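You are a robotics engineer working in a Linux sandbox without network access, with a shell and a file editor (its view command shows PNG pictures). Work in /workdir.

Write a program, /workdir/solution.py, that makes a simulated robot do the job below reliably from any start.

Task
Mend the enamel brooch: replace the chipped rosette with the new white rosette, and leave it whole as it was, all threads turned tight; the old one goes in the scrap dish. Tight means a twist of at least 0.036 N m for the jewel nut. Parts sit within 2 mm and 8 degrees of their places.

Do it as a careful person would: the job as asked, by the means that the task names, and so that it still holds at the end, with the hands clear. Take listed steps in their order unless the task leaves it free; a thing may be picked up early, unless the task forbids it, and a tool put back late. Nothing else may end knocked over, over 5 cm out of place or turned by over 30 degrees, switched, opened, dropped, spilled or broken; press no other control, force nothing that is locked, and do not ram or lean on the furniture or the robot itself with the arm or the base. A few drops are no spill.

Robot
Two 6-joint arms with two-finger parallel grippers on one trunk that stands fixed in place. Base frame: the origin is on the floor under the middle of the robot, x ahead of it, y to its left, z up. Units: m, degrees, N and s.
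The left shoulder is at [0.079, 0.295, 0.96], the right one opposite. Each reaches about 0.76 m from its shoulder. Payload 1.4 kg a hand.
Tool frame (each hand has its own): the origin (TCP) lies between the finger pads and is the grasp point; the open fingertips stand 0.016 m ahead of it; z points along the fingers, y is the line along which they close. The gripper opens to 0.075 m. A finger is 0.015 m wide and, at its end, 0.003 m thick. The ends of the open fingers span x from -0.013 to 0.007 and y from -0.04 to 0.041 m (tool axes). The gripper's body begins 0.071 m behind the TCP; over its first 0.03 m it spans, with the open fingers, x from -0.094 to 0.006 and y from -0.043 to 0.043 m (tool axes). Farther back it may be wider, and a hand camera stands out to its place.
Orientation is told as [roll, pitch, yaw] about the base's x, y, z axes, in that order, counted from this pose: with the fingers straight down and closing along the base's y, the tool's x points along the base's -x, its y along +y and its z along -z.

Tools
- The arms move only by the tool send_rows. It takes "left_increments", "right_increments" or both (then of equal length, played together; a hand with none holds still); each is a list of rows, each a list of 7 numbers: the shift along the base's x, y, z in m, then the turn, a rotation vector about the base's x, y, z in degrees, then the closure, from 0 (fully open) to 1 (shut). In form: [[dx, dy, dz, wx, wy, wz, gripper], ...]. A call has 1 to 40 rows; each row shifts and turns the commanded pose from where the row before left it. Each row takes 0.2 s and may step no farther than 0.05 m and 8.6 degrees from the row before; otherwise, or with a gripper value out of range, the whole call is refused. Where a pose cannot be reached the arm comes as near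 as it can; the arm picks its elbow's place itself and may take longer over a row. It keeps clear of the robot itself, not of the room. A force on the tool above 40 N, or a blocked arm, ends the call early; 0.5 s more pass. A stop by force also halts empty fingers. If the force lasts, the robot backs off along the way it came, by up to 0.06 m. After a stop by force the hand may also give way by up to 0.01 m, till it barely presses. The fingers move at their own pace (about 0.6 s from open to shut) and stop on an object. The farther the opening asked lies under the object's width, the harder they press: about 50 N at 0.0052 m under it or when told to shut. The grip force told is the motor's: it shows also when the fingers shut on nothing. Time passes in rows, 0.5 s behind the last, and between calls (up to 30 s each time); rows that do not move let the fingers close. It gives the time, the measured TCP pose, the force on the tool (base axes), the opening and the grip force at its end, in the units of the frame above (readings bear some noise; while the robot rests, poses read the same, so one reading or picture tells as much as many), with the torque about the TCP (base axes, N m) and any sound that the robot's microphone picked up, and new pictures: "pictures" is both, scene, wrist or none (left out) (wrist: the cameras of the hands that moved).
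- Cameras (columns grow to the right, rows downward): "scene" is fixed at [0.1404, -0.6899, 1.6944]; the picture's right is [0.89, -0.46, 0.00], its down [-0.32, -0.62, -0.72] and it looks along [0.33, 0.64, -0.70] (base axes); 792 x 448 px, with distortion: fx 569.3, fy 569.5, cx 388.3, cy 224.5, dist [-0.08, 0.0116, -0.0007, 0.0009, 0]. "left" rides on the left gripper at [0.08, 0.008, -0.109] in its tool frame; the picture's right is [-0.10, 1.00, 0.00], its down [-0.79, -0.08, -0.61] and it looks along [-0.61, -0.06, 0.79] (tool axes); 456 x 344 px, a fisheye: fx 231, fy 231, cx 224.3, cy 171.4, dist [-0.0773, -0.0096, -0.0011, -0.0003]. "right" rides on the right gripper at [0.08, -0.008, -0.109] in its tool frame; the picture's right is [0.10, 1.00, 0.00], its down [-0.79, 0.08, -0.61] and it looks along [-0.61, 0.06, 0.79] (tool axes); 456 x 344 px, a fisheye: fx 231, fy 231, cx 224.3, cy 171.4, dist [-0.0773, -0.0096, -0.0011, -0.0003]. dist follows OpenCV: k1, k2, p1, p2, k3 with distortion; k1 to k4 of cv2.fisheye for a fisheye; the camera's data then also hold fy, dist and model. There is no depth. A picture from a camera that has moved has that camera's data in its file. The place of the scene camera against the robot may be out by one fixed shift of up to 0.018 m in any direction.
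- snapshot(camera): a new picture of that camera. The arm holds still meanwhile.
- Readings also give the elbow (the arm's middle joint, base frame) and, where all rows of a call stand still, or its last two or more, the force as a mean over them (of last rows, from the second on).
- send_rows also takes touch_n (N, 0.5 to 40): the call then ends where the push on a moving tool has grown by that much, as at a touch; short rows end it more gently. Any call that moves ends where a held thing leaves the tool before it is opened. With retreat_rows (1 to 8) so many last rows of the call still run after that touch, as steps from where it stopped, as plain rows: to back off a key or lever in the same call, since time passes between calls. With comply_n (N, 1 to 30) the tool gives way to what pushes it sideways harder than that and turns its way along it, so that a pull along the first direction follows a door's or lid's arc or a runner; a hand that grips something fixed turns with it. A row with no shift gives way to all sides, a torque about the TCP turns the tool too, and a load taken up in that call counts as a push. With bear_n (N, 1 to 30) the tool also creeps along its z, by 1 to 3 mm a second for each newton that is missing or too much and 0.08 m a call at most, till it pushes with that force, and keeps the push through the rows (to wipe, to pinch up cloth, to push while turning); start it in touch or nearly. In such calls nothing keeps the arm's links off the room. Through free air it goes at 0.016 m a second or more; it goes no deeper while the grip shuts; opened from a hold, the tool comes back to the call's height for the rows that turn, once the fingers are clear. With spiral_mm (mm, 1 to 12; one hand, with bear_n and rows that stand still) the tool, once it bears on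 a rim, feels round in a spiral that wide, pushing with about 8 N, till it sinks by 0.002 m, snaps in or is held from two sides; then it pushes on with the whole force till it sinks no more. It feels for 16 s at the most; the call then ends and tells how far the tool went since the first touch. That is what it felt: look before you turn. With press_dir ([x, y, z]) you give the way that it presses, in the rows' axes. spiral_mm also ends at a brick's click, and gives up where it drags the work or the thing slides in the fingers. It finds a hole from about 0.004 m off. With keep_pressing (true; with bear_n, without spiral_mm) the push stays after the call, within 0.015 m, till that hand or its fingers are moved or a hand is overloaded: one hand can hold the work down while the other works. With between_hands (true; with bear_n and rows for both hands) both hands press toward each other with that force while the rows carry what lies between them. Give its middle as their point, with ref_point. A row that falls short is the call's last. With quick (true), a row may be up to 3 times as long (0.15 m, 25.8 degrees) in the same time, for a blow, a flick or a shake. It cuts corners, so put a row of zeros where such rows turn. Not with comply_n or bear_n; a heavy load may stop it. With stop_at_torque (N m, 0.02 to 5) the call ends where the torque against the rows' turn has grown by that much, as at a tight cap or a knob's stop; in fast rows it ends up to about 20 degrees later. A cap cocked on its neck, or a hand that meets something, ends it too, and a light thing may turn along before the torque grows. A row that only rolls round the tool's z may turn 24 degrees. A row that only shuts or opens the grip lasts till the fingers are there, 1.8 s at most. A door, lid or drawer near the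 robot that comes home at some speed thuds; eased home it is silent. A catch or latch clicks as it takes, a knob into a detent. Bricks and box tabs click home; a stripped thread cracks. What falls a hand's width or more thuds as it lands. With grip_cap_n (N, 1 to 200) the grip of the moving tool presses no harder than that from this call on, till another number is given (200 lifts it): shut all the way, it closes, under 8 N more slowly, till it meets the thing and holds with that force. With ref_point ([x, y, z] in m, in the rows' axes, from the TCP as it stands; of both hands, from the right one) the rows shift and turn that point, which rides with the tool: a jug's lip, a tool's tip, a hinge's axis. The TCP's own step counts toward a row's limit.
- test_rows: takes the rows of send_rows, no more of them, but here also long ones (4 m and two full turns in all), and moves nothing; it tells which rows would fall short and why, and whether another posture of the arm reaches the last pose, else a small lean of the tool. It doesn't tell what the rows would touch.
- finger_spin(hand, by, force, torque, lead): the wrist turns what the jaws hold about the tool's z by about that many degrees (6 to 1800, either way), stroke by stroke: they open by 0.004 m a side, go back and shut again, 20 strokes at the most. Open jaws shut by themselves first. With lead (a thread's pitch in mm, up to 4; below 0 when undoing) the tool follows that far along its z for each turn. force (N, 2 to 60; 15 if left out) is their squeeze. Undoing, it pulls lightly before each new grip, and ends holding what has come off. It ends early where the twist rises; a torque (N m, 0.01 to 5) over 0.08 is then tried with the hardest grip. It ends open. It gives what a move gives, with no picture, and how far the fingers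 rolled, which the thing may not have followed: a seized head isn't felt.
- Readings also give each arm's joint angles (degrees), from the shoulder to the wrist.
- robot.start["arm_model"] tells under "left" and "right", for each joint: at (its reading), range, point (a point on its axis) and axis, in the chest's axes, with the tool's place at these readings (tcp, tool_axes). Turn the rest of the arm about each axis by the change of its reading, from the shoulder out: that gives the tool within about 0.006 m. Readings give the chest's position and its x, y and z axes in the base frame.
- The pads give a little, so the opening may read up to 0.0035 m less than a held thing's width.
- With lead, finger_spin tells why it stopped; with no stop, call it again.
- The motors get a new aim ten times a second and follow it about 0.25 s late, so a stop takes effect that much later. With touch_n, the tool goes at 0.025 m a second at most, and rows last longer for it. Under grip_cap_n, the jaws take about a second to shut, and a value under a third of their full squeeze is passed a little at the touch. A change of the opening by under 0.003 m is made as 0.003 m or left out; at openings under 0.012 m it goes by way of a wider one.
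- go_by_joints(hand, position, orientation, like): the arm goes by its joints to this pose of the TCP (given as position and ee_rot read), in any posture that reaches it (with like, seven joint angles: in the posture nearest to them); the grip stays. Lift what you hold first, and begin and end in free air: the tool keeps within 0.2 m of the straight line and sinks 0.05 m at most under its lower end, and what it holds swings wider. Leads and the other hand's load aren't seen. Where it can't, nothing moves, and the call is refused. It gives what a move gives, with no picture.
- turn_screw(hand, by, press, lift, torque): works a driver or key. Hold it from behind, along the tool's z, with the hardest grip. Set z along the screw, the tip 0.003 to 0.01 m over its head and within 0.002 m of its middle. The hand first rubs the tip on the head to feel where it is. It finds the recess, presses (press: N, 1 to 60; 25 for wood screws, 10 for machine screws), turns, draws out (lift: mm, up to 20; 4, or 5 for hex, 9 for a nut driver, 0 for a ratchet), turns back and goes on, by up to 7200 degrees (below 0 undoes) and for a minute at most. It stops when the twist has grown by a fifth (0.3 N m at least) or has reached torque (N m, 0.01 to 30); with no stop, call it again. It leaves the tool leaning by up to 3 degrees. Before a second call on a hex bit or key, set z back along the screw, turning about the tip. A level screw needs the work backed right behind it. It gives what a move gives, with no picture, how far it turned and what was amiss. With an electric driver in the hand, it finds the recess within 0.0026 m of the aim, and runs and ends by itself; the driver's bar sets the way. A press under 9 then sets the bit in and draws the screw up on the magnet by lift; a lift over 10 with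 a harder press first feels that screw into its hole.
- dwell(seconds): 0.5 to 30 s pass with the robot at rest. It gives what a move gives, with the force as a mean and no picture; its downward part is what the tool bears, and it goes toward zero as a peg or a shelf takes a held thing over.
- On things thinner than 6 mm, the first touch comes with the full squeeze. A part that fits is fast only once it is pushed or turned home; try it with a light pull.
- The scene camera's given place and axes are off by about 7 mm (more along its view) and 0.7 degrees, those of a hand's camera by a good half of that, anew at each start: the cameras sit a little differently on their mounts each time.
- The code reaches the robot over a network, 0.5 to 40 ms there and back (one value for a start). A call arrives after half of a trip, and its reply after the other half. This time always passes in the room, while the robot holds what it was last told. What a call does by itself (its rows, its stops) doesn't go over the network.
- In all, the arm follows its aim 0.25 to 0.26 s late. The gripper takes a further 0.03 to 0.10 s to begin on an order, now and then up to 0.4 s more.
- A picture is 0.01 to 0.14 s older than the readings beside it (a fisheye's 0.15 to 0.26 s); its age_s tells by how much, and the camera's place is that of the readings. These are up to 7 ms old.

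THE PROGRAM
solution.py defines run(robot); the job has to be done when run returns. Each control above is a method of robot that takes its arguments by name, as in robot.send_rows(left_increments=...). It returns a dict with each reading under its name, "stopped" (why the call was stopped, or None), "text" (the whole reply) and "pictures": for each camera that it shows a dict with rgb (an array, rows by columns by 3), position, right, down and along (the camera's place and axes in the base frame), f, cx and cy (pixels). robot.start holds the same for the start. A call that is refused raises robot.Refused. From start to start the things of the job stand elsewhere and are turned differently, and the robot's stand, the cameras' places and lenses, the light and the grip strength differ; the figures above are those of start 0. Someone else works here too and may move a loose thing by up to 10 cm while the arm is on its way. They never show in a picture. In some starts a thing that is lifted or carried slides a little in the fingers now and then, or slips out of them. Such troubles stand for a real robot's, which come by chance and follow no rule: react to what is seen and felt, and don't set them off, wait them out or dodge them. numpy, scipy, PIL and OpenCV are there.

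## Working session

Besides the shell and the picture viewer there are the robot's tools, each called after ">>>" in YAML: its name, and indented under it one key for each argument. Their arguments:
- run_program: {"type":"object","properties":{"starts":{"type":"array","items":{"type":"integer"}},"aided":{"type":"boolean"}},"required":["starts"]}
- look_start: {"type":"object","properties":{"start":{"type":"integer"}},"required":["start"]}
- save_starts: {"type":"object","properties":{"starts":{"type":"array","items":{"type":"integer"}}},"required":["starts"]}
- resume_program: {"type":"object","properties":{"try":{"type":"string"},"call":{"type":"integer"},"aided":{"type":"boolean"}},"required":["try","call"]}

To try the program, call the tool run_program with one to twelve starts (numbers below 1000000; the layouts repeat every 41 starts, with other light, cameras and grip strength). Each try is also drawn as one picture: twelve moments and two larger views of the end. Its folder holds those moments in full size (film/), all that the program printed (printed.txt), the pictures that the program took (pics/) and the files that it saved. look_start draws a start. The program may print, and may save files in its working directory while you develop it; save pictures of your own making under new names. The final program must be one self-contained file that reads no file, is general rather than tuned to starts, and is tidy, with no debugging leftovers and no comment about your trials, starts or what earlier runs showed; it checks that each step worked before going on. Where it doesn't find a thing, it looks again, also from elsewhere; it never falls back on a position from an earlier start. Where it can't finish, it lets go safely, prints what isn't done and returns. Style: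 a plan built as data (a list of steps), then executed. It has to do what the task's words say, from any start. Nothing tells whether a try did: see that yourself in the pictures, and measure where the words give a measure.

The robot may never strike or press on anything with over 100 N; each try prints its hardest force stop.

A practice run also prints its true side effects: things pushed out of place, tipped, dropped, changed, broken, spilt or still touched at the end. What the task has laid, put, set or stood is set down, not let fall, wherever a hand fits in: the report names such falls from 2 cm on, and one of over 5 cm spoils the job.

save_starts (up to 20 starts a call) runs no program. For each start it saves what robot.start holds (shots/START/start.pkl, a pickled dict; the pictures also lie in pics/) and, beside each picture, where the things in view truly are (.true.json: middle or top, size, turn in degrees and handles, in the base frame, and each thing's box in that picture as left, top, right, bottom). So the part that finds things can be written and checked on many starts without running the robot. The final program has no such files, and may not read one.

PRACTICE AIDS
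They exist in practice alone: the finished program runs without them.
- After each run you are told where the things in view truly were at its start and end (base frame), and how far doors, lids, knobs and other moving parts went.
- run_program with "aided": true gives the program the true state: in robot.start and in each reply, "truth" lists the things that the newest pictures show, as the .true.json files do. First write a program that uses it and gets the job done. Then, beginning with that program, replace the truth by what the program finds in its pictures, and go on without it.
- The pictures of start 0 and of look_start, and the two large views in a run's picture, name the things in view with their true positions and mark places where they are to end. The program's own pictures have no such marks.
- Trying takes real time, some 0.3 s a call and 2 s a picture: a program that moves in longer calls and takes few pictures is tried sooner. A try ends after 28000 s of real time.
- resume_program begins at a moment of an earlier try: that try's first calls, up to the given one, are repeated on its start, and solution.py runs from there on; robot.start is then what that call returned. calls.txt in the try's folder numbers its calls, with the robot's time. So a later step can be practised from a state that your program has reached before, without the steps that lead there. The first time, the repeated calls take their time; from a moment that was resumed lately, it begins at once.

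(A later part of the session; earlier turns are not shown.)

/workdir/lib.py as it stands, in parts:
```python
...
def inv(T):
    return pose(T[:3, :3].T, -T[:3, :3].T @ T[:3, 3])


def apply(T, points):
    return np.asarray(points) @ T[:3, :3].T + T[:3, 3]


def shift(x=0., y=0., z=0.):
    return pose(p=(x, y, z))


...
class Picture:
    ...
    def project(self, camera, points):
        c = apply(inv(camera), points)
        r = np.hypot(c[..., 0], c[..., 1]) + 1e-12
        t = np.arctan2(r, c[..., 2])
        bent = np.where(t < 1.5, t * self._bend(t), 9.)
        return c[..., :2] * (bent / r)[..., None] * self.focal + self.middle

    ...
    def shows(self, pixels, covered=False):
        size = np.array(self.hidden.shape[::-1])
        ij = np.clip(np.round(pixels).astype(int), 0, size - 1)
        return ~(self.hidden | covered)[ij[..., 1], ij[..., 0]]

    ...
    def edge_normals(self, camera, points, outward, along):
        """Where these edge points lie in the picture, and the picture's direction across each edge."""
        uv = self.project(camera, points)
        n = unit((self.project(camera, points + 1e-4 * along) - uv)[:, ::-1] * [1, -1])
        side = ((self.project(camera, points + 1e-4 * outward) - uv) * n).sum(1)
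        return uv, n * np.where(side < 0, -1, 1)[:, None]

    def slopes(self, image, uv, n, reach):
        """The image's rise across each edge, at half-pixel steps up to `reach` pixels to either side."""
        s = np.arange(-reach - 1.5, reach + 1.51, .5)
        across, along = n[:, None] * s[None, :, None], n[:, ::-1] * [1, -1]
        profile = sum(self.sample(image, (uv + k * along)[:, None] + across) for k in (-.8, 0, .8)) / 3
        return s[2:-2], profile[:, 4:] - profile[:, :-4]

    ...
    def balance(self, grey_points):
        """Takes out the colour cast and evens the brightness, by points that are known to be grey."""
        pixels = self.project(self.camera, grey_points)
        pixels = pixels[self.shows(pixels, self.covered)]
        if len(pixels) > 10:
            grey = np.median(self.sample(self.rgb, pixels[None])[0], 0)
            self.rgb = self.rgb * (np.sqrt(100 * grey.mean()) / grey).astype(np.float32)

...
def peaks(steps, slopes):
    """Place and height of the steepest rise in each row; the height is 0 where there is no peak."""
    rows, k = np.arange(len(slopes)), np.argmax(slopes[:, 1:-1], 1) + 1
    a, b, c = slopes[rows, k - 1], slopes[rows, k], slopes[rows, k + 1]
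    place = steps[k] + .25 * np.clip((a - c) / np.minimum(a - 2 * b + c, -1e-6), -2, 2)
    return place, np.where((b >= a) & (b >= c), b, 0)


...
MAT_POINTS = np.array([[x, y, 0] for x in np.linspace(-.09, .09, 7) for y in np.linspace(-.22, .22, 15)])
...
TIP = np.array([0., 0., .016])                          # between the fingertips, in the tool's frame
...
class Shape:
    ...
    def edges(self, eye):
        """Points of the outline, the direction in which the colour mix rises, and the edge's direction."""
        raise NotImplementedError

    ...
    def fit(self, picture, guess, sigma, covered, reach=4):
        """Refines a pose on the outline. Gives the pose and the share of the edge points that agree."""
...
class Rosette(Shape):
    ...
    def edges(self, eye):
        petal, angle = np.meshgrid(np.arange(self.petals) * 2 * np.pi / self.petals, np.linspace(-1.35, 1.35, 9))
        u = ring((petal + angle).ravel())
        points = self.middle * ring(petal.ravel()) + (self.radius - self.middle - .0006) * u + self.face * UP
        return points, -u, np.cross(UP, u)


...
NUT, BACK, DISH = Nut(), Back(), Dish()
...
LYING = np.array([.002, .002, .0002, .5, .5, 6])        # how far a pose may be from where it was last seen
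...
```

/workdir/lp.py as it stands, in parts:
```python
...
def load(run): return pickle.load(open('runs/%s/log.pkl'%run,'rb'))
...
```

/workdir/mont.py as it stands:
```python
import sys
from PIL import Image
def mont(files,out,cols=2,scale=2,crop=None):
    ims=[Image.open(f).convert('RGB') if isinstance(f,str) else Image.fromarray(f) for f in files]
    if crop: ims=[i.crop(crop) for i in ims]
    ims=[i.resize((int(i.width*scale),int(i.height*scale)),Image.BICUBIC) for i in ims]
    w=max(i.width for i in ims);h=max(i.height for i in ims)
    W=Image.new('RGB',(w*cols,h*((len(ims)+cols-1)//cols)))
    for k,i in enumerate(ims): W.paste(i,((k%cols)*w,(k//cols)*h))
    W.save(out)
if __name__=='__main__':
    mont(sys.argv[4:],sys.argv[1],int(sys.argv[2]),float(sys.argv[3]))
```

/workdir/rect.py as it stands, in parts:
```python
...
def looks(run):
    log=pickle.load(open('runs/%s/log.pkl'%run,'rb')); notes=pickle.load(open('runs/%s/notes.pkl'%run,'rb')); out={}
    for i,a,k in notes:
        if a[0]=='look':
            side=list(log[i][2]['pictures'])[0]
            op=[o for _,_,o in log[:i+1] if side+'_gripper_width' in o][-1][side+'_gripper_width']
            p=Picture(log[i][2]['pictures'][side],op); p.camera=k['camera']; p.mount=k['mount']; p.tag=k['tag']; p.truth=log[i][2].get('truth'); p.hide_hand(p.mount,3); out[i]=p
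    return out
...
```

```bash
cd /workdir; cat > /tmp/a.py <<'E'
import pickle,numpy as np
np.set_printoptions(precision=2,suppress=True,linewidth=220,sign=' ',floatmode='fixed')
O=pickle.load(open('runs/023_start2/out.pkl','rb'))
for n,a0,a1,q0,t,q,_ in O: print('%2d %.1f'%(n,a0),(q-t)[1:4],(q-q0)[1:4],q[1:4])
E
python3 /tmp/a.py
```

```text
 6 1.3 [-0.19  0.27 -0.25] [ 0.17 -0.01  0.11] [ 53.68  48.48  78.29]
12 1.4 [ 0.23  0.15  0.19] [-0.02  0.20 -0.30] [ 53.66  48.68  77.99]
12 1.1 [-0.06  0.34 -0.15] [ 0.01 -0.01 -0.00] [ 53.67  48.68  77.99]
20 1.4 [ 0.28  0.60 -0.13] [-0.08  0.62 -0.13] [ 53.59  49.29  77.87]
 8 1.8 [ 0.16  0.59 -0.13] [ 0.25 -0.18  0.00] [ 53.84  49.12  77.87]
 6 1.3 [ 0.46  0.83 -0.52] [-0.18  0.31  0.01] [ 53.66  49.42  77.88]
12 1.4 [ 0.28  0.44  0.07] [ 0.15 -0.52  0.02] [ 53.81  48.90  77.90]
12 1.1 [ 0.43  0.15  0.05] [-0.06  0.01  0.33] [ 53.75  48.92  78.23]
20 1.4 [ 0.03  0.33 -0.15] [ 0.05  0.05  0.02] [ 53.80  48.97  78.26]
 8 1.8 [ 0.18  0.92 -0.26] [-0.44  0.73 -0.05] [ 53.36  49.70  78.21]
 6 1.3 [ 0.34  0.32  0.06] [ 0.09 -0.77  0.20] [ 53.45  48.93  78.41]
12 1.4 [-0.21  0.29 -0.11] [-0.04  0.09  0.03] [ 53.41  49.03  78.44]
12 1.1 [ 0.03  0.41  0.18] [ 0.07 -0.06 -0.46] [ 53.48  48.97  77.97]
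20 1.4 [-0.02  0.31  0.17] [ 0.32 -0.04  0.17] [ 53.80  48.93  78.14]
 8 1.8 [ 0.33  1.02 -0.12] [-0.31  0.84 -0.36] [ 53.49  49.77  77.79]
 6 1.3 [ 0.25  0.09  0.12] [ 0.01 -1.27  0.12] [ 53.50  48.50  77.90]
12 1.4 [-0.05  0.89 -0.24] [ 0.07  0.79  0.21] [ 53.57  49.29  78.11]
12 1.1 [-0.08  0.46  0.02] [-0.04 -0.09 -0.04] [ 53.53  49.20  78.07]
20 1.4 [ 0.42  0.33  0.26] [ 0.20 -0.57  0.03] [ 53.73  48.63  78.10]
 8 1.8 [ 0.54  0.30  0.03] [ 0.02  0.06  0.04] [ 53.75  48.69  78.14]
 6 1.3 [ 0.04 -0.04  0.15] [ 0.07 -0.06  0.08] [ 53.82  48.63  78.22]
12 1.4 [ 0.54  0.60  0.19] [-0.00  0.29 -0.01] [ 53.81  48.92  78.21]
12 1.1 [ 0.06 -0.20  0.26] [-0.03 -0.39  0.43] [ 53.78  48.52  78.64]
20 1.4 [ 0.20  1.07 -0.17] [-0.07  0.70 -0.64] [ 53.71  49.23  78.00]
 8 1.8 [ 0.39  0.10  0.29] [ 0.42 -0.80  0.68] [ 54.13  48.43  78.68]
 6 1.3 [ 0.65 -0.02  0.24] [-0.05 -0.12  0.02] [ 54.07  48.31  78.70]
12 1.4 [ 0.67 -0.07  0.34] [ 0.01 -0.10  0.10] [ 54.09  48.21  78.80]
12 1.1 [ 0.29  0.58 -0.01] [-0.13  0.88 -0.78] [ 53.96  49.09  78.01]
20 1.4 [ 0.11  0.50  0.10] [ 0.05  0.11  0.15] [ 54.01  49.20  78.17]
 8 1.8 [ 0.34  0.82  0.03] [-0.16 -0.27  0.04] [ 53.85  48.93  78.21]
 6 1.3 [ 0.30  0.95 -0.33] [-0.09  0.28 -0.04] [ 53.76  49.21  78.17]
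12 1.4 [ 0.28  1.25 -0.25] [-0.17  0.81 -0.15] [ 53.59  50.02  78.02]
12 1.1 [-0.01  1.11 -0.01] [ 0.12 -0.79  0.10] [ 53.71  49.23  78.12]
20 1.4 [ 0.29  0.82 -0.12] [-0.13  0.14 -0.15] [ 53.58  49.36  77.97]
 8 1.8 [ 0.13  0.91 -0.11] [ 0.24  0.13 -0.07] [ 53.82  49.49  77.90]
 6 1.3 [ 0.03  0.77 -0.13] [ 0.09 -0.19  0.37] [ 53.91  49.30  78.27]
12 1.4 [ 0.17  1.48 -0.36] [-0.49  0.81 -0.40] [ 53.42  50.11  77.87]
12 1.1 [-0.00  1.72 -0.36] [ 0.09 -0.19  0.11] [ 53.51  49.92  77.99]
20 1.4 [ 0.04  1.28 -0.27] [-0.22 -0.40 -0.05] [ 53.29  49.53  77.94]
 8 1.8 [ 0.26  1.08 -0.19] [ 0.72  0.18  0.33] [ 54.01  49.71  78.27]
 6 1.3 [ 0.28  1.43 -0.24] [-0.33 -0.11 -0.25] [ 53.68  49.60  78.02]
12 1.4 [ 0.03  1.44 -0.40] [-0.46  0.53 -0.12] [ 53.22  50.13  77.90]
12 1.1 [-0.37  1.18 -0.08] [ 0.07 -0.73  0.10] [ 53.29  49.40  78.00]
20 1.4 [-0.03  1.00 -0.21] [ 0.12  0.06  0.28] [ 53.41  49.46  78.28]
 8 1.8 [ 0.08  1.96 -0.53] [-0.17  0.66 -0.25] [ 53.24  50.12  78.02]
 6 1.3 [-0.21  1.79 -0.53] [-0.03  0.03 -0.08] [ 53.20  50.16  77.95]
12 1.4 [-0.32  1.72 -0.06] [ 0.08 -0.25 -0.14] [ 53.28  49.90  77.81]
12 1.1 [-0.36  1.37 -0.48] [-0.04 -0.42  0.14] [ 53.24  49.49  77.95]
20 1.4 [-0.35  1.18 -0.02] [ 0.07 -0.08 -0.17] [ 53.31  49.41  77.78]
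 8 1.8 [-0.49  2.01 -0.67] [ 0.06  0.97 -0.07] [ 53.38  50.38  77.71]
 6 1.3 [-0.04  0.68 -0.08] [ 0.13 -1.17  0.39] [ 53.51  49.21  78.10]
12 1.4 [ 0.13  0.36  0.10] [ 0.09 -0.09 -0.18] [ 53.60  49.12  77.92]
12 1.1 [ 0.21  1.22 -0.35] [-0.09  0.50  0.27] [ 53.51  49.63  78.19]
20 1.4 [ 0.03  0.98 -0.06] [-0.33 -0.39 -0.36] [ 53.18  49.24  77.83]
 8 1.8 [ 0.37  0.60 -0.01] [ 0.34 -0.04 -0.02] [ 53.53  49.20  77.80]
 6 1.3 [ 0.12 -0.34  0.21] [ 0.16 -0.80  0.40] [ 53.69  48.40  78.20]
12 1.4 [ 0.32  0.79 -0.11] [-0.16  1.13  0.13] [ 53.53  49.53  78.33]
12 1.1 [ 0.14  1.30 -0.33] [-0.09  0.26 -0.47] [ 53.44  49.79  77.87]
20 1.4 [-0.14  0.59 -0.00] [ 0.15 -0.88  0.64] [ 53.59  48.91  78.51]
 8 1.8 [ 0.28  0.59  0.13] [ 0.19  0.08 -0.10] [ 53.77  48.99  78.40]
 6 1.3 [ 0.27  1.74 -0.44] [-0.35  1.51 -0.42] [ 53.42  50.50  77.99]
12 1.4 [ 0.11  0.43 -0.20] [ 0.15 -1.62  0.10] [ 53.58  48.88  78.09]
12 1.1 [ 0.09  1.18 -0.25] [-0.10  0.83 -0.22] [ 53.48  49.70  77.87]
20 1.4 [-0.29  1.42 -0.53] [ 0.00  0.10  0.14] [ 53.48  49.80  78.00]
 8 1.8 [ 0.03  1.50 -0.31] [ 0.04  0.10 -0.04] [ 53.52  49.91  77.96]
 6 1.3 [-0.09  0.89 -0.38] [ 0.01 -0.61  0.22] [ 53.53  49.29  78.19]
12 1.4 [ 0.05  0.71 -0.20] [ 0.00 -0.27 -0.38] [ 53.54  49.02  77.81]
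12 1.1 [ 0.12  0.92 -0.15] [-0.09  0.55 -0.00] [ 53.45  49.58  77.81]
20 1.4 [ 0.15  0.46  0.09] [ 0.09 -0.24  0.19] [ 53.54  49.33  78.00]
 8 1.8 [ 0.48  0.02  0.12] [ 0.21 -0.42  0.48] [ 53.75  48.91  78.48]
```

```bash
cd /workdir; grep -n "fit jewel" runs/022_start2/printed.txt | cut -c1-160; cat m2.py | head -40; cat rect.py | head -30
```

```text
148:169      fit jewel nut [-0.66 -0.65 47.27] yaw -0.0 tilt 0.0 share 0.85 
151:172      fit jewel nut [ 1.06 -0.67 52.02] yaw 179.7 tilt 0.7 share 0.79 in hand [ 0.75 -0.12  3.93] 
159:175      fit jewel nut [-59.54 -57.15  66.3 ] yaw 179.5 tilt 0.3 share 1.00 in hand [0.26 0.09 4.01] 
162:177      fit jewel nut [-60.7  -56.57  16.25] yaw 179.6 tilt 0.4 share 1.00 in hand [ 0.32 -0.23  4.01] 
170:182      fit jewel nut [-60.68 -59.15   6.26] yaw 179.6 tilt 0.2 share 1.00 in hand [ 0.45 -0.04  3.98] 
174:186      fit jewel nut [-59.87 -59.37  -0.12] yaw 179.5 tilt 0.4 share 1.00 in hand [ 0.24 -0.2   4.02] 
178:189      fit jewel nut [-59.82 -57.81  -0.  ] yaw 179.5 tilt 0.0 share 0.82 
595:610      fit jewel nut [-60.13 -60.41   0.01] yaw 179.5 tilt 0.0 share 0.96 
601:615      fit jewel nut [-59.61 -59.36  -0.01] yaw 179.5 tilt 0.0 share 0.46 
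from rect import *
np.set_printoptions(precision=2,suppress=True,linewidth=200)
L=looks('020_start2')
def cover(p,things):
    m=np.zeros(p.hidden.shape,bool)
    for s,T in things: m|=p.outline(p.camera,apply(T,s.corners()))
    return m
def show(p,T,half=45,k=4):
    u,v=np.clip(p.project(p.camera,T[:3,3]).astype(int),0,[455,343])
    pad=np.pad(p.rgb,((half,half),(half,half),(0,0)))
    im=cv2.resize(np.clip(pad[v:v+2*half,u:u+2*half],0,255).astype(np.uint8),None,fx=k,fy=k,interpolation=cv2.INTER_CUBIC)
    uv,n,r,agree,sw=p.dbg
    for q,a in zip(uv,agree):
        c=((q-[u-half,v-half]+.5)*k).astype(int); cv2.circle(im,tuple(map(int,c)),1,(0,255,255) if a else (0,0,255),-1)
    return im
def run(name,s,G,ids,sig,things=(),every=1):
    out=[];ims=[]
    for i in ids:
        p=L[i]; T,H,sh=s.fit(p,G,np.array(sig),cover(p,things))
        if sh>.3:
            v=p.camera[:3,3]-T[:3,3]
            out.append([i,*T[:3,3]*1e3,yaw_of(T),*np.degrees(rotvec(T@turn('z',-yaw_of(T)))[:2]),sh,p.dbg[4],v[0]/v[2],v[1]/v[2]]); ims.append(show(p,T))
    out=np.array(out); print(name,len(out),len(ids)); print(out[::every]) if every else 0
    print('mean',out.mean(0)[1:],'\nstd ',out.std(0)[1:])
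    A=np.zeros((2*len(out),3)); A[0::2,0]=1;A[1::2,1]=1;A[0::2,2]=-out[:,-2];A[1::2,2]=-out[:,-1]
    b=(out[:,1:3]-out[:,-2:]*(out[:,3:4]-G[2,3]*1e3)).ravel(); x=np.linalg.lstsq(A,b,rcond=None)[0]; print('triangulated',x[:2],'dz',x[2],'rms',(A@x-b).std())
    return ims
if __name__=='__main__':
  ims=[]
  for sig in ([.002,.002,.00001,.01,.01,10],[.002,.002,.003,3,3,10]):
    print('=========')
    ims+=run('white',WHITE,shift(-.04,.095,.008)@turn('z',10),[i for i in L if i<=368],sig,every=0)[::25][:5]
    ims+=run('pink',PINK,shift(-.040,.172,.008)@turn('z',30),[i for i in L if 309<=i<=388],sig,every=0)[::5][:5]
    ims+=run('yellow',YELLOW,shift(.0505,.094,.008)@turn('z',-10),[i for i in L if 273<=i<=388],sig,every=0)[::8][:5]
    ims+=run('nut',NUT,shift(-.0585,-.0605,.0),[i for i in L if 241<=i<=388],sig,every=0)[::8][:5]
    ims+=run('back',BACK,shift(0,0,.027),[i for i in L if L[i].tag=='post'],sig,every=0)[::2][:5]
  mont(ims[:len(ims)//2],'my/v.png',5,1)
import pickle,numpy as np,cv2
from lib import *
from mont import mont
def looks(run):
    log=pickle.load(open('runs/%s/log.pkl'%run,'rb')); notes=pickle.load(open('runs/%s/notes.pkl'%run,'rb')); out={}
    for i,a,k in notes:
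        if a[0]=='look':
            side=list(log[i][2]['pictures'])[0]
            op=[o for _,_,o in log[:i+1] if side+'_gripper_width' in o][-1][side+'_gripper_width']
            p=Picture(log[i][2]['pictures'][side],op); p.camera=k['camera']; p.mount=k['mount']; p.tag=k['tag']; p.truth=log[i][2].get('truth'); p.hide_hand(p.mount,3); out[i]=p
    return out
def rect(p,T,half=.06,res=.0002,img=None):
    u=np.arange(-half,half+res/2,res); x,y=np.meshgrid(u,u,indexing='ij')
    uv=p.project(p.camera,apply(T,np.stack([x,y,0*x],-1)))
    return p.sample(p.rgb if img is None else img,uv),p.shows(uv)
if __name__=='__main__':
    L=looks('020_start2'); ims=[]
    for z in (.024,.026,.028,.046,.048,.05):
        a=[rect(p,shift(z=z),.06,.00025)[0] for p in L.values() if p.tag=='post']
        ims.append(np.clip(np.mean(a,0)*1.5,0,255).astype(np.uint8))
    mont(ims,'my/v.png',3,1)
```

```bash
cd /workdir; cat > m3.py <<'E'
from rect import *
import sys
np.set_printoptions(precision=2,suppress=True,linewidth=200)
def show(p,T,half=30,k=6):
    u,v=np.clip(p.project(p.camera,T[:3,3]+[0,0,.005]).astype(int),0,[455,343])
    pad=np.pad(p.rgb,((half,half),(half,half),(0,0)))
    im=cv2.resize(np.clip(pad[v:v+2*half,u:u+2*half]*1.3,0,255).astype(np.uint8),None,fx=k,fy=k,interpolation=cv2.INTER_CUBIC)
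    uv,n,r,agree,sw=p.dbg
    for q,a in zip(uv,agree):
        c=((q-[u-half,v-half]+.5)*k).astype(int); cv2.circle(im,tuple(map(int,c)),1,(0,255,255) if a else (0,0,255),-1)
    return im
if __name__=='__main__':
    run=sys.argv[1]; L=looks(run); notes={i:k for i,a,k in pickle.load(open('runs/%s/notes.pkl'%run,'rb')) if a[0]=='look'}
    ims=[]
    for i in map(int,sys.argv[2].split(',')):
        p=L[i]; p.balance(MAT_POINTS); G=notes[i]['things']['jewel nut']
        if len(sys.argv)>3: G=eval(sys.argv[3])
        T,sh=NUT.fit(p,G,LYING*[2,2,1,1,1,1],np.zeros(p.hidden.shape,bool)); print(i,G[:3,3]*1e3,T[:3,3]*1e3,sh,p.dbg[4]); ims.append(show(p,T))
    mont(ims,'my/v.png',4,1)
E
python3 m3.py 022_start2 169,172,175,182,186,189,610,613,615,12,17,28
```

```text
169 [ 0.12 -0.32 47.26] [-0.79 -0.69 47.25] 0.8 0.2576129343605294
172 [ 1.23  0.05 47.56] [ 3.64  2.4  47.57] 0.8 -0.04191426050131379Traceback (most recent call last):
  File "/workdir/m3.py", line 18, in <module>
    T,sh=NUT.fit(p,G,LYING*[2,2,1,1,1,1],np.zeros(p.hidden.shape,bool)); print(i,G[:3,3]*1e3,T[:3,3]*1e3,sh,p.dbg[4]); ims.append(show(p,T))
                                                                                                            ^^^^^
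AttributeError: 'Picture' object has no attribute 'dbg'
```

View /workdir/my/v.png

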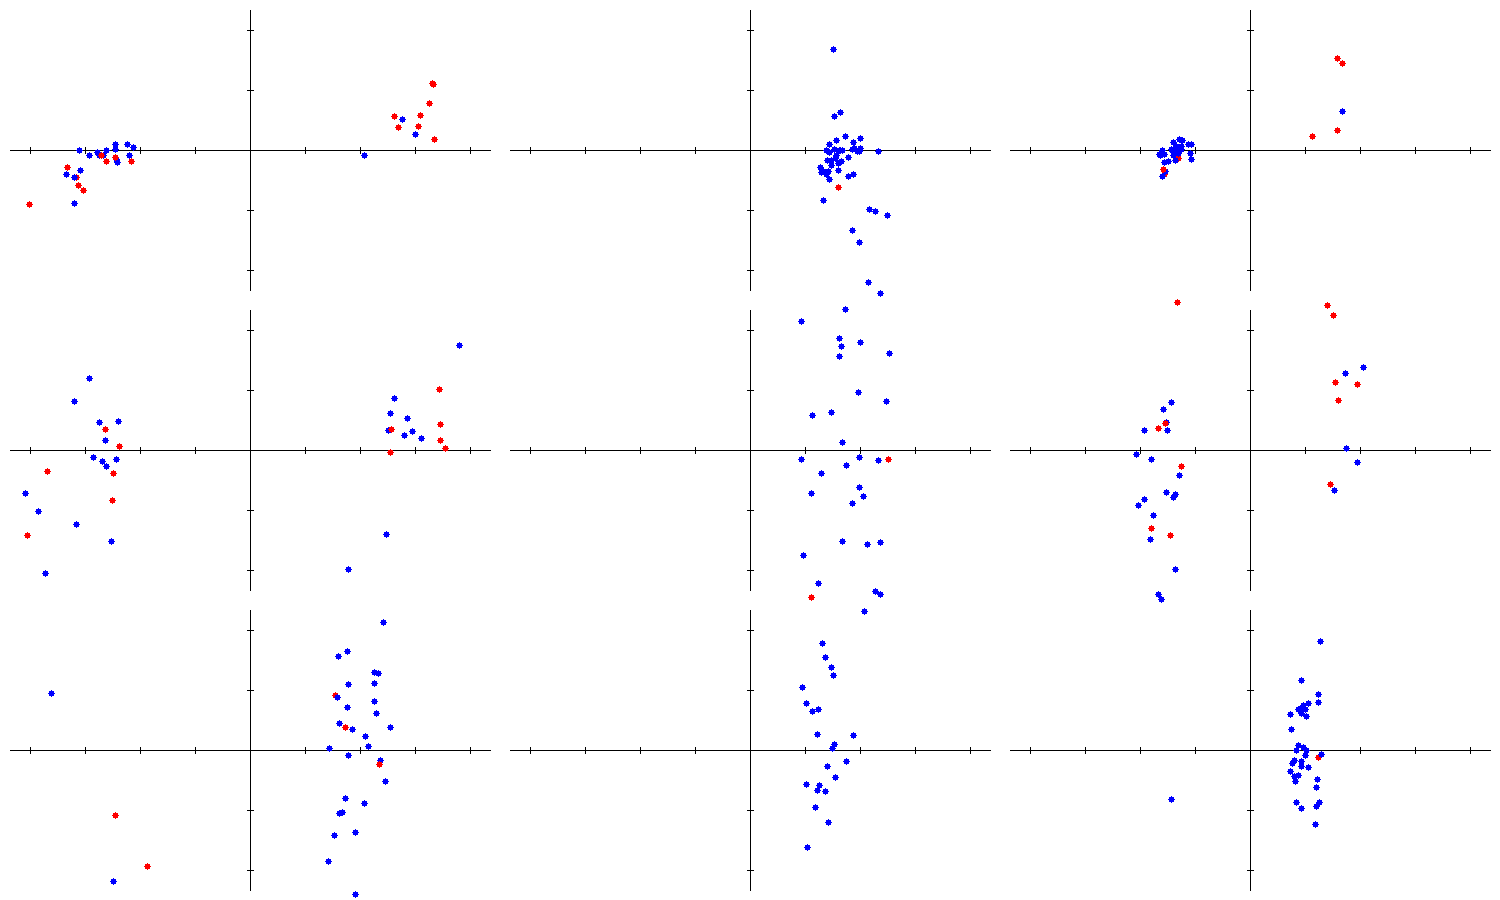

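```bash
cd /workdir; sed -i "s|        if len(sys.argv)>3: G=eval(sys.argv\[3\])|        if notes[i]['held']=='jewel nut': G=shift(*apply(p.camera@inv(p.mount),TIP+[0,0,.004]))|" m3.py; python3 m3.py 022_start2 169,172,175,182,186,189,610,613,615,12,17,28
```

```text
169 [ 0.12 -0.32 47.26] [-0.79 -0.69 47.25] 0.8 0.2576129343605294
172 [ 1.4   0.01 52.1 ] [ 0.94 -0.7  52.09] 0.8 0.315471985186529
175 [-59.32 -57.    66.36] [-59.74 -57.13  66.35] 0.9333333333333333 0.2800142218858811
182 [-60.45 -58.76   6.32] [-60.74 -59.16   6.31] 1.0 0.2248861928131103
186 [-59.9  -59.06  -0.06] [-59.87 -59.39  -0.07] 1.0 0.30140724044520384
189 [-59.87 -59.37   0.  ] [-59.76 -57.75  -0.01] 0.8214285714285714 0.6586083998145689
610 [-59.82 -57.81   0.  ] [-60.17 -60.34   0.  ] 0.9642857142857143 0.10148484785715592
613 [-60.13 -60.41   0.  ] [-59.36 -59.82  -0.01] 0.6785714285714286 0.8994877763534921
615 [-60.13 -60.41   0.  ] [-59.63 -59.32  -0.01] 0.4642857142857143 0.3330197655612245
12 [ 0.   0.  43.8] [-0.08  1.18 43.8 ] 0.42857142857142855 0.2990928811842936
17 [ 0.1   0.32 43.8 ] [-0.57 -1.18 43.81] 0.4642857142857143 -0.19302140114673888
28 [ 0.09  0.53 43.8 ] [-0.13 -0.44 43.8 ] 0.6428571428571429 0.21829509029280925
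```

View /workdir/my/v.png

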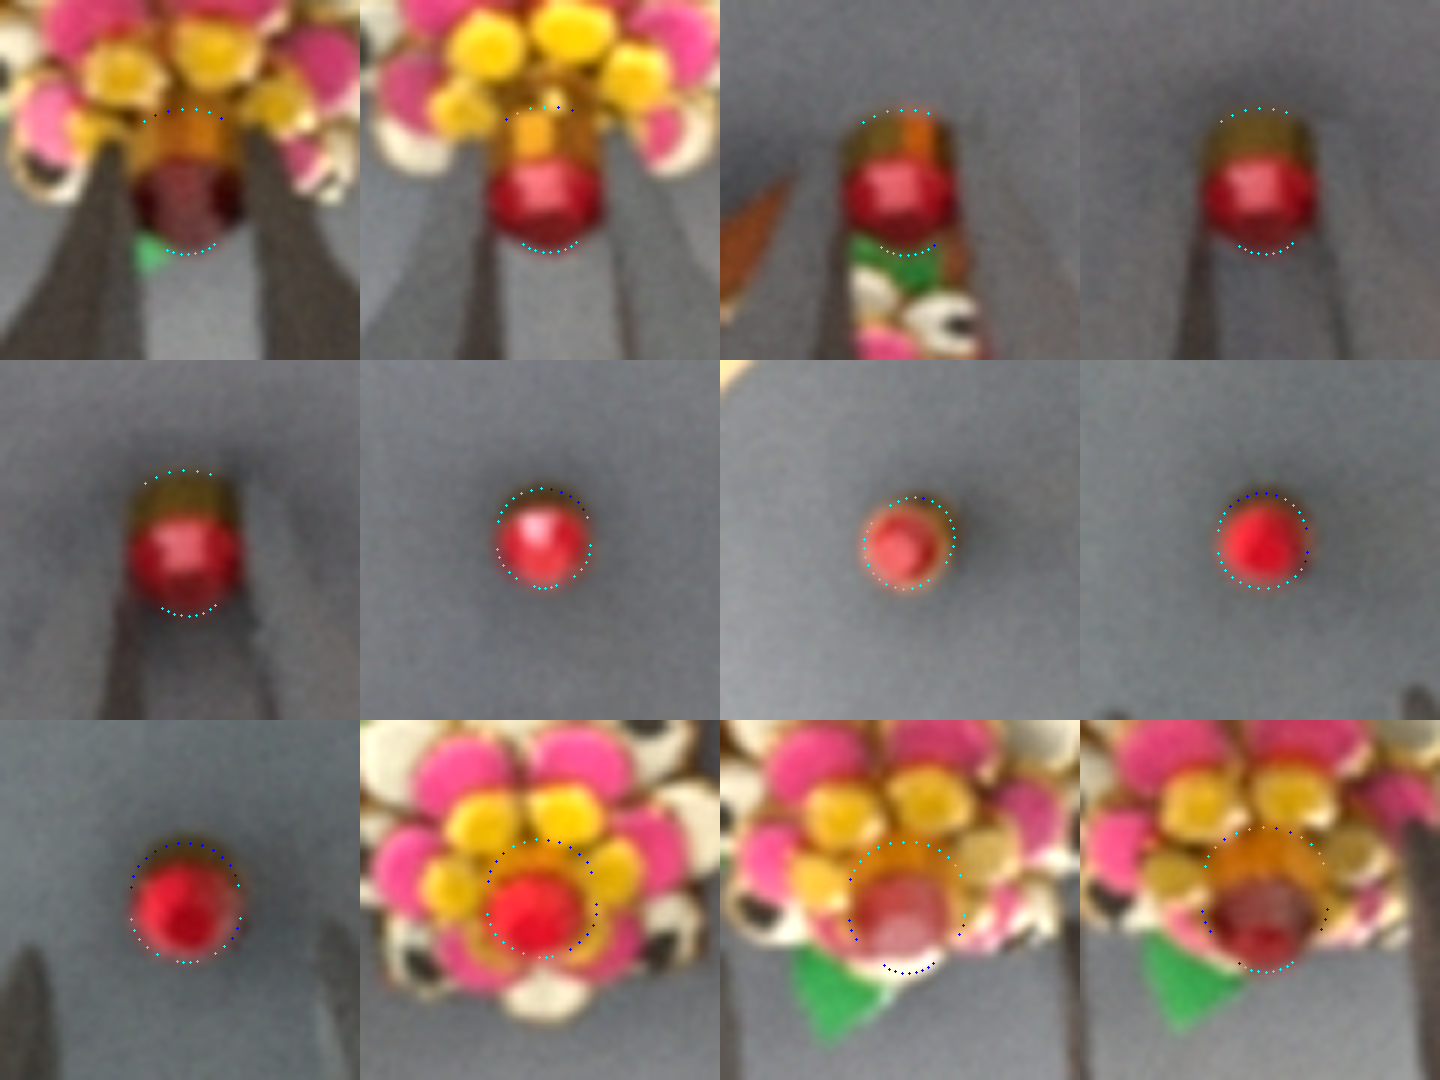

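```bash
cd /workdir; cat > m4.py <<'E'
from m3 import *
from scipy.optimize import least_squares
run='022_start2'; L=looks(run); notes={i:k for i,a,k in pickle.load(open('runs/%s/notes.pkl'%run,'rb')) if a[0]=='look'}
def red(p):
    r,g,b=p.rgb.transpose(2,0,1); return 150*(r-g)/(r+g+20)
def red2(p):
    r,g,b=p.rgb.transpose(2,0,1); return r-1.3*g
V=[]
for i,p in L.items():
    p.balance(MAT_POINTS)
    if 189<=i<=615:
        G=shift(-.0598,-.0594); uv=p.project(p.camera,G[:3,3])
        if p.shows(uv[None])[0] and np.linalg.norm(p.camera[:3,3]-G[:3,3])<.24: V.append((i,p,G,0))
    if 12<=i<=43: V.append((i,p,shift(*notes[i]['things']['back'][:2,3],.0438),1))
    if 175<=i<=186: V.append((i,p,shift(*apply(p.camera@inv(p.mount),TIP+[0,0,.004])),2))
print(len(V))
for f in (red,red2):
  NUT.circles=np.array([[.006,.0062],[.0058,.008],[.0034,.012]]); xy=np.zeros(2)
  for it in range(3):
    obs=[]
    for i,p,G,kind in V:
        if kind==2: continue
        T=shift(*xy*(kind==0))@G; cam=inv(T)@p.camera; pts,ri,al=NUT.edges(cam[:3,3]); uv,n=p.edge_normals(cam,pts,ri,al); seen=p.shows(uv)
        r,h=peaks(*p.slopes(f(p),uv,n,2.5)); g=seen&(h>15); obs.append((p,G,kind,uv+r[:,None]*n,n,g))
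    def res(x):
        NUT.circles=x[:6].reshape(3,2)*1e-3; out=[]
        for p,G,kind,q,n,g in obs:
            cam=inv(shift(*x[6:8]*1e-3*(kind==0))@G)@p.camera; pts,_,_=NUT.edges(cam[:3,3]); out.append((((p.project(cam,pts)-q)*n).sum(1)+x[8])[g])
        return np.r_[np.concatenate(out),(x[:6]-[6,6.2,5.8,8,3.4,12])*.5]
    s=least_squares(res,np.r_[NUT.circles.ravel()*1e3,xy*1e3,0],loss='soft_l1',f_scale=.3); res(s.x); xy=s.x[6:8]*1e-3
    print(f.__name__,s.x,np.median(np.abs(s.fun)),len(s.fun))
E
python3 m4.py
```

```text
89
red [ 5.72  6.63  5.73  8.61  3.22 12.55 -0.71 -0.38  0.21] 0.2577074576012777 2251
red [ 5.76  6.61  5.9   8.44  3.3  12.52 -0.66 -0.38  0.26] 0.24682667051330606 2271
red [ 5.75  6.61  5.89  8.44  3.3  12.51 -0.65 -0.37  0.25] 0.2448774745400874 2270
red2 [ 6.12  7.53  6.1   8.27  3.43 12.59 -0.7  -0.02  0.3 ] 0.18803516883167815 2263
red2 [ 6.12  7.5   6.14  8.2   3.48 12.54 -0.7  -0.02  0.31] 0.1778522109909856 2271
red2 [ 6.11  7.51  6.14  8.21  3.48 12.54 -0.7  -0.02  0.31] 0.177159938638709 2272
```

```bash
cd /workdir; cat > m4b.py <<'E'
exec(open('m4.py').read().split('for f in (red,red2)')[0])
NUT.mix=(1,-1.3,0); NUT.circles=np.array([[.006,.0077],[.0034,.0125]])
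out=[];ims=[]
for i,p,G,kind in V:
    T,sh=NUT.fit(p,G,LYING,np.zeros(p.hidden.shape,bool)); out.append([i,kind,*(T-G)[:3,3]*1e3,sh,p.dbg[4]])
    if kind or i in (189,610,613,615): ims.append(show(p,T))
out=np.array(out)
for k in range(3): o=out[out[:,1]==k]; print(o.mean(0),o.std(0),o.min(0))
print(out[out[:,1]>0]); print(out[out[:,1]==0][[0,-3,-2,-1]])
mont(ims[:20],'my/v.png',5,.8)
E
python3 m4b.py
```

```text
89
[391.51   0.    -0.68  -0.06  -0.     0.98   0.07] [133.77   0.     0.15   0.25   0.     0.04   0.11] [189.     0.    -1.12  -0.6   -0.01   0.75  -0.2 ]
[25.5   1.   -0.1  -0.34  0.    0.79  0.16] [10.87  0.    0.31  0.28  0.    0.14  0.12] [12.    1.   -0.55 -0.71 -0.    0.64 -0.08]
[180.     2.    -0.55  -1.16  -0.01   1.    -0.14] [4.3  0.   0.12 0.06 0.   0.   0.03] [175.     2.    -0.73  -1.24  -0.01   1.    -0.18]
[[ 12.     1.    -0.17   0.12  -0.     1.     0.27]
 [ 15.     1.    -0.51  -0.15  -0.     0.75   0.25]
 [ 17.     1.    -0.3   -0.02  -0.     0.96   0.27]
 [ 18.     1.    -0.55  -0.41   0.     0.93   0.27]
 [ 28.     1.     0.15  -0.48   0.     0.68  -0.08]
 [ 33.     1.     0.23  -0.71   0.     0.68   0.06]
 [ 38.     1.     0.26  -0.68  -0.     0.68   0.15]
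 [ 43.     1.     0.08  -0.39   0.     0.64   0.09]
 [175.     2.    -0.73  -1.2   -0.01   1.    -0.09]
 [177.     2.    -0.54  -1.24  -0.01   1.    -0.13]
 [182.     2.    -0.51  -1.07  -0.01   1.    -0.14]
 [186.     2.    -0.41  -1.14  -0.01   1.    -0.18]]
[[189.     0.    -0.7    0.38   0.     0.86  -0.2 ]
 [610.     0.    -0.55  -0.19   0.     1.     0.07]
 [613.     0.    -0.74   0.02  -0.     1.     0.16]
 [615.     0.    -0.53   0.3   -0.     0.75  -0.17]]
```

View /workdir/my/v.png

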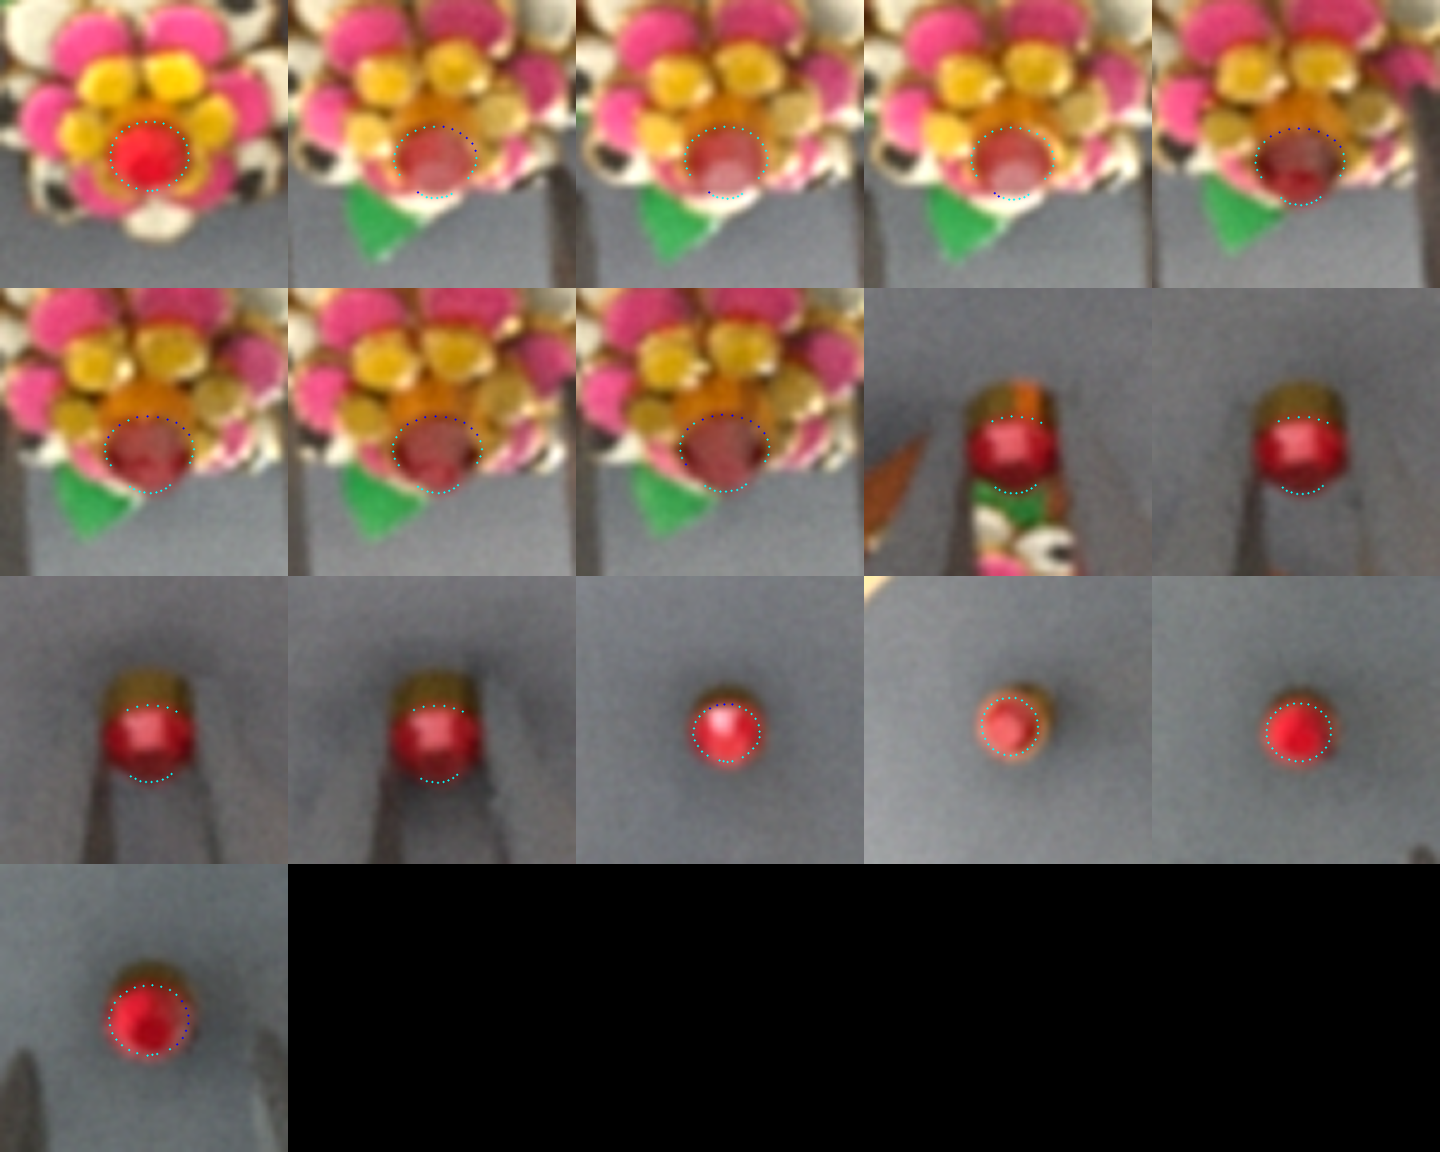

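```bash
cd /workdir; cat > m4b.py <<'E'
exec(open('m4.py').read().split('for f in (red,red2)')[0])
for mix in ((1,-1.3,0),(1,-1.6,.3),(1,-1.7,.5),(1,-1.8,.8),(1,-2,.6)):
 for c in ([[.006,.0077],[.0034,.0125]],[[.006,.007],[.0034,.0125]],[[.0059,.0065],[.0034,.0122]]):
  NUT.mix=mix; NUT.circles=np.array(c)
  out=[];ims=[]
  for i,p,G,kind in V:
    T,sh=NUT.fit(p,G,LYING,np.zeros(p.hidden.shape,bool)); out.append([kind,*(T-G)[:2,3]*1e3,sh,p.dbg[4]])
  out=np.array(out); print(mix,c[0],end=' ')
  for k in range(3): o=out[out[:,0]==k][:,1:]; print(o.mean(0),o.std(0)[:2],'%.2f'%o.min(0)[2],end=' | ')
  print()
E
python3 m4b.py
```

```text
89
(1, -1.3, 0) [0.006, 0.0077] [-0.68 -0.06  0.98  0.07] [0.15 0.25] 0.75 | [-0.1  -0.34  0.79  0.16] [0.31 0.28] 0.64 | [-0.55 -1.16  1.   -0.14] [0.12 0.06] 1.00 | 
(1, -1.3, 0) [0.006, 0.007] [-0.65 -0.28  0.98  0.14] [0.18 0.27] 0.79 | [-0.08 -0.38  0.75  0.17] [0.41 0.26] 0.61 | [-0.36 -0.95  1.    0.11] [0.13 0.06] 1.00 | 
(1, -1.3, 0) [0.0059, 0.0065] [-0.62 -0.46  0.97  0.09] [0.21 0.33] 0.79 | [-0.24 -0.53  0.71  0.12] [0.47 0.3 ] 0.57 | [-0.18 -0.71  1.    0.12] [0.13 0.07] 1.00 | 
(1, -1.6, 0.3) [0.006, 0.0077] [-0.69 -0.09  0.98  0.14] [0.15 0.23] 0.79 | [-0.1  -0.32  0.87  0.16] [0.29 0.28] 0.82 | [-0.51 -1.16  1.   -0.11] [0.11 0.06] 1.00 | 
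(1, -1.6, 0.3) [0.006, 0.007] [-0.65 -0.31  0.98  0.21] [0.19 0.27] 0.79 | [-0.12 -0.44  0.84  0.23] [0.37 0.29] 0.75 | [-0.32 -0.93  1.    0.15] [0.13 0.06] 1.00 | 
(1, -1.6, 0.3) [0.0059, 0.0065] [-0.62 -0.49  0.97  0.17] [0.22 0.33] 0.79 | [-0.27 -0.59  0.8   0.18] [0.46 0.33] 0.71 | [-0.13 -0.7   1.    0.16] [0.12 0.06] 1.00 | 
(1, -1.7, 0.5) [0.006, 0.0077] [-0.7  -0.09  0.98  0.16] [0.15 0.22] 0.79 | [-0.14 -0.33  0.89  0.19] [0.26 0.28] 0.79 | [-0.48 -1.12  1.   -0.07] [0.11 0.06] 1.00 | 
(1, -1.7, 0.5) [0.006, 0.007] [-0.67 -0.31  0.98  0.24] [0.19 0.25] 0.80 | [-0.15 -0.49  0.87  0.29] [0.35 0.3 ] 0.82 | [-0.29 -0.9   1.    0.18] [0.12 0.06] 1.00 | 
(1, -1.7, 0.5) [0.0059, 0.0065] [-0.64 -0.49  0.98  0.2 ] [0.22 0.33] 0.80 | [-0.3  -0.65  0.85  0.24] [0.46 0.34] 0.79 | [-0.09 -0.67  1.    0.19] [0.11 0.07] 1.00 | 
(1, -1.8, 0.8) [0.006, 0.0077] [-0.75 -0.1   0.98  0.18] [0.17 0.2 ] 0.80 | [-0.2  -0.32  0.88  0.21] [0.25 0.24] 0.79 | [-0.42 -1.08  1.   -0.03] [0.11 0.07] 1.00 | 
(1, -1.8, 0.8) [0.006, 0.007] [-0.73 -0.31  0.98  0.26] [0.23 0.24] 0.80 | [-0.24 -0.55  0.88  0.35] [0.34 0.28] 0.75 | [-0.2  -0.84  1.    0.23] [0.13 0.07] 1.00 | 
(1, -1.8, 0.8) [0.0059, 0.0065] [-0.7  -0.48  0.98  0.23] [0.26 0.33] 0.80 | [-0.34 -0.75  0.89  0.31] [0.45 0.33] 0.79 | [ 0.   -0.61  1.    0.23] [0.12 0.08] 1.00 | 
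(1, -2, 0.6) [0.006, 0.0077] [-0.67 -0.1   0.98  0.22] [0.16 0.23] 0.79 | [-0.11 -0.3   0.92  0.16] [0.28 0.3 ] 0.82 | [-0.5  -1.17  1.   -0.1 ] [0.12 0.05] 1.00 | 
(1, -2, 0.6) [0.006, 0.007] [-0.64 -0.33  0.97  0.29] [0.19 0.27] 0.75 | [-0.15 -0.44  0.87  0.26] [0.34 0.32] 0.79 | [-0.31 -0.95  1.    0.16] [0.13 0.05] 1.00 | 
(1, -2, 0.6) [0.0059, 0.0065] [-0.61 -0.51  0.97  0.25] [0.22 0.34] 0.79 | [-0.3  -0.59  0.86  0.2 ] [0.45 0.35] 0.75 | [-0.12 -0.71  1.    0.17] [0.12 0.06] 1.00 | 
```

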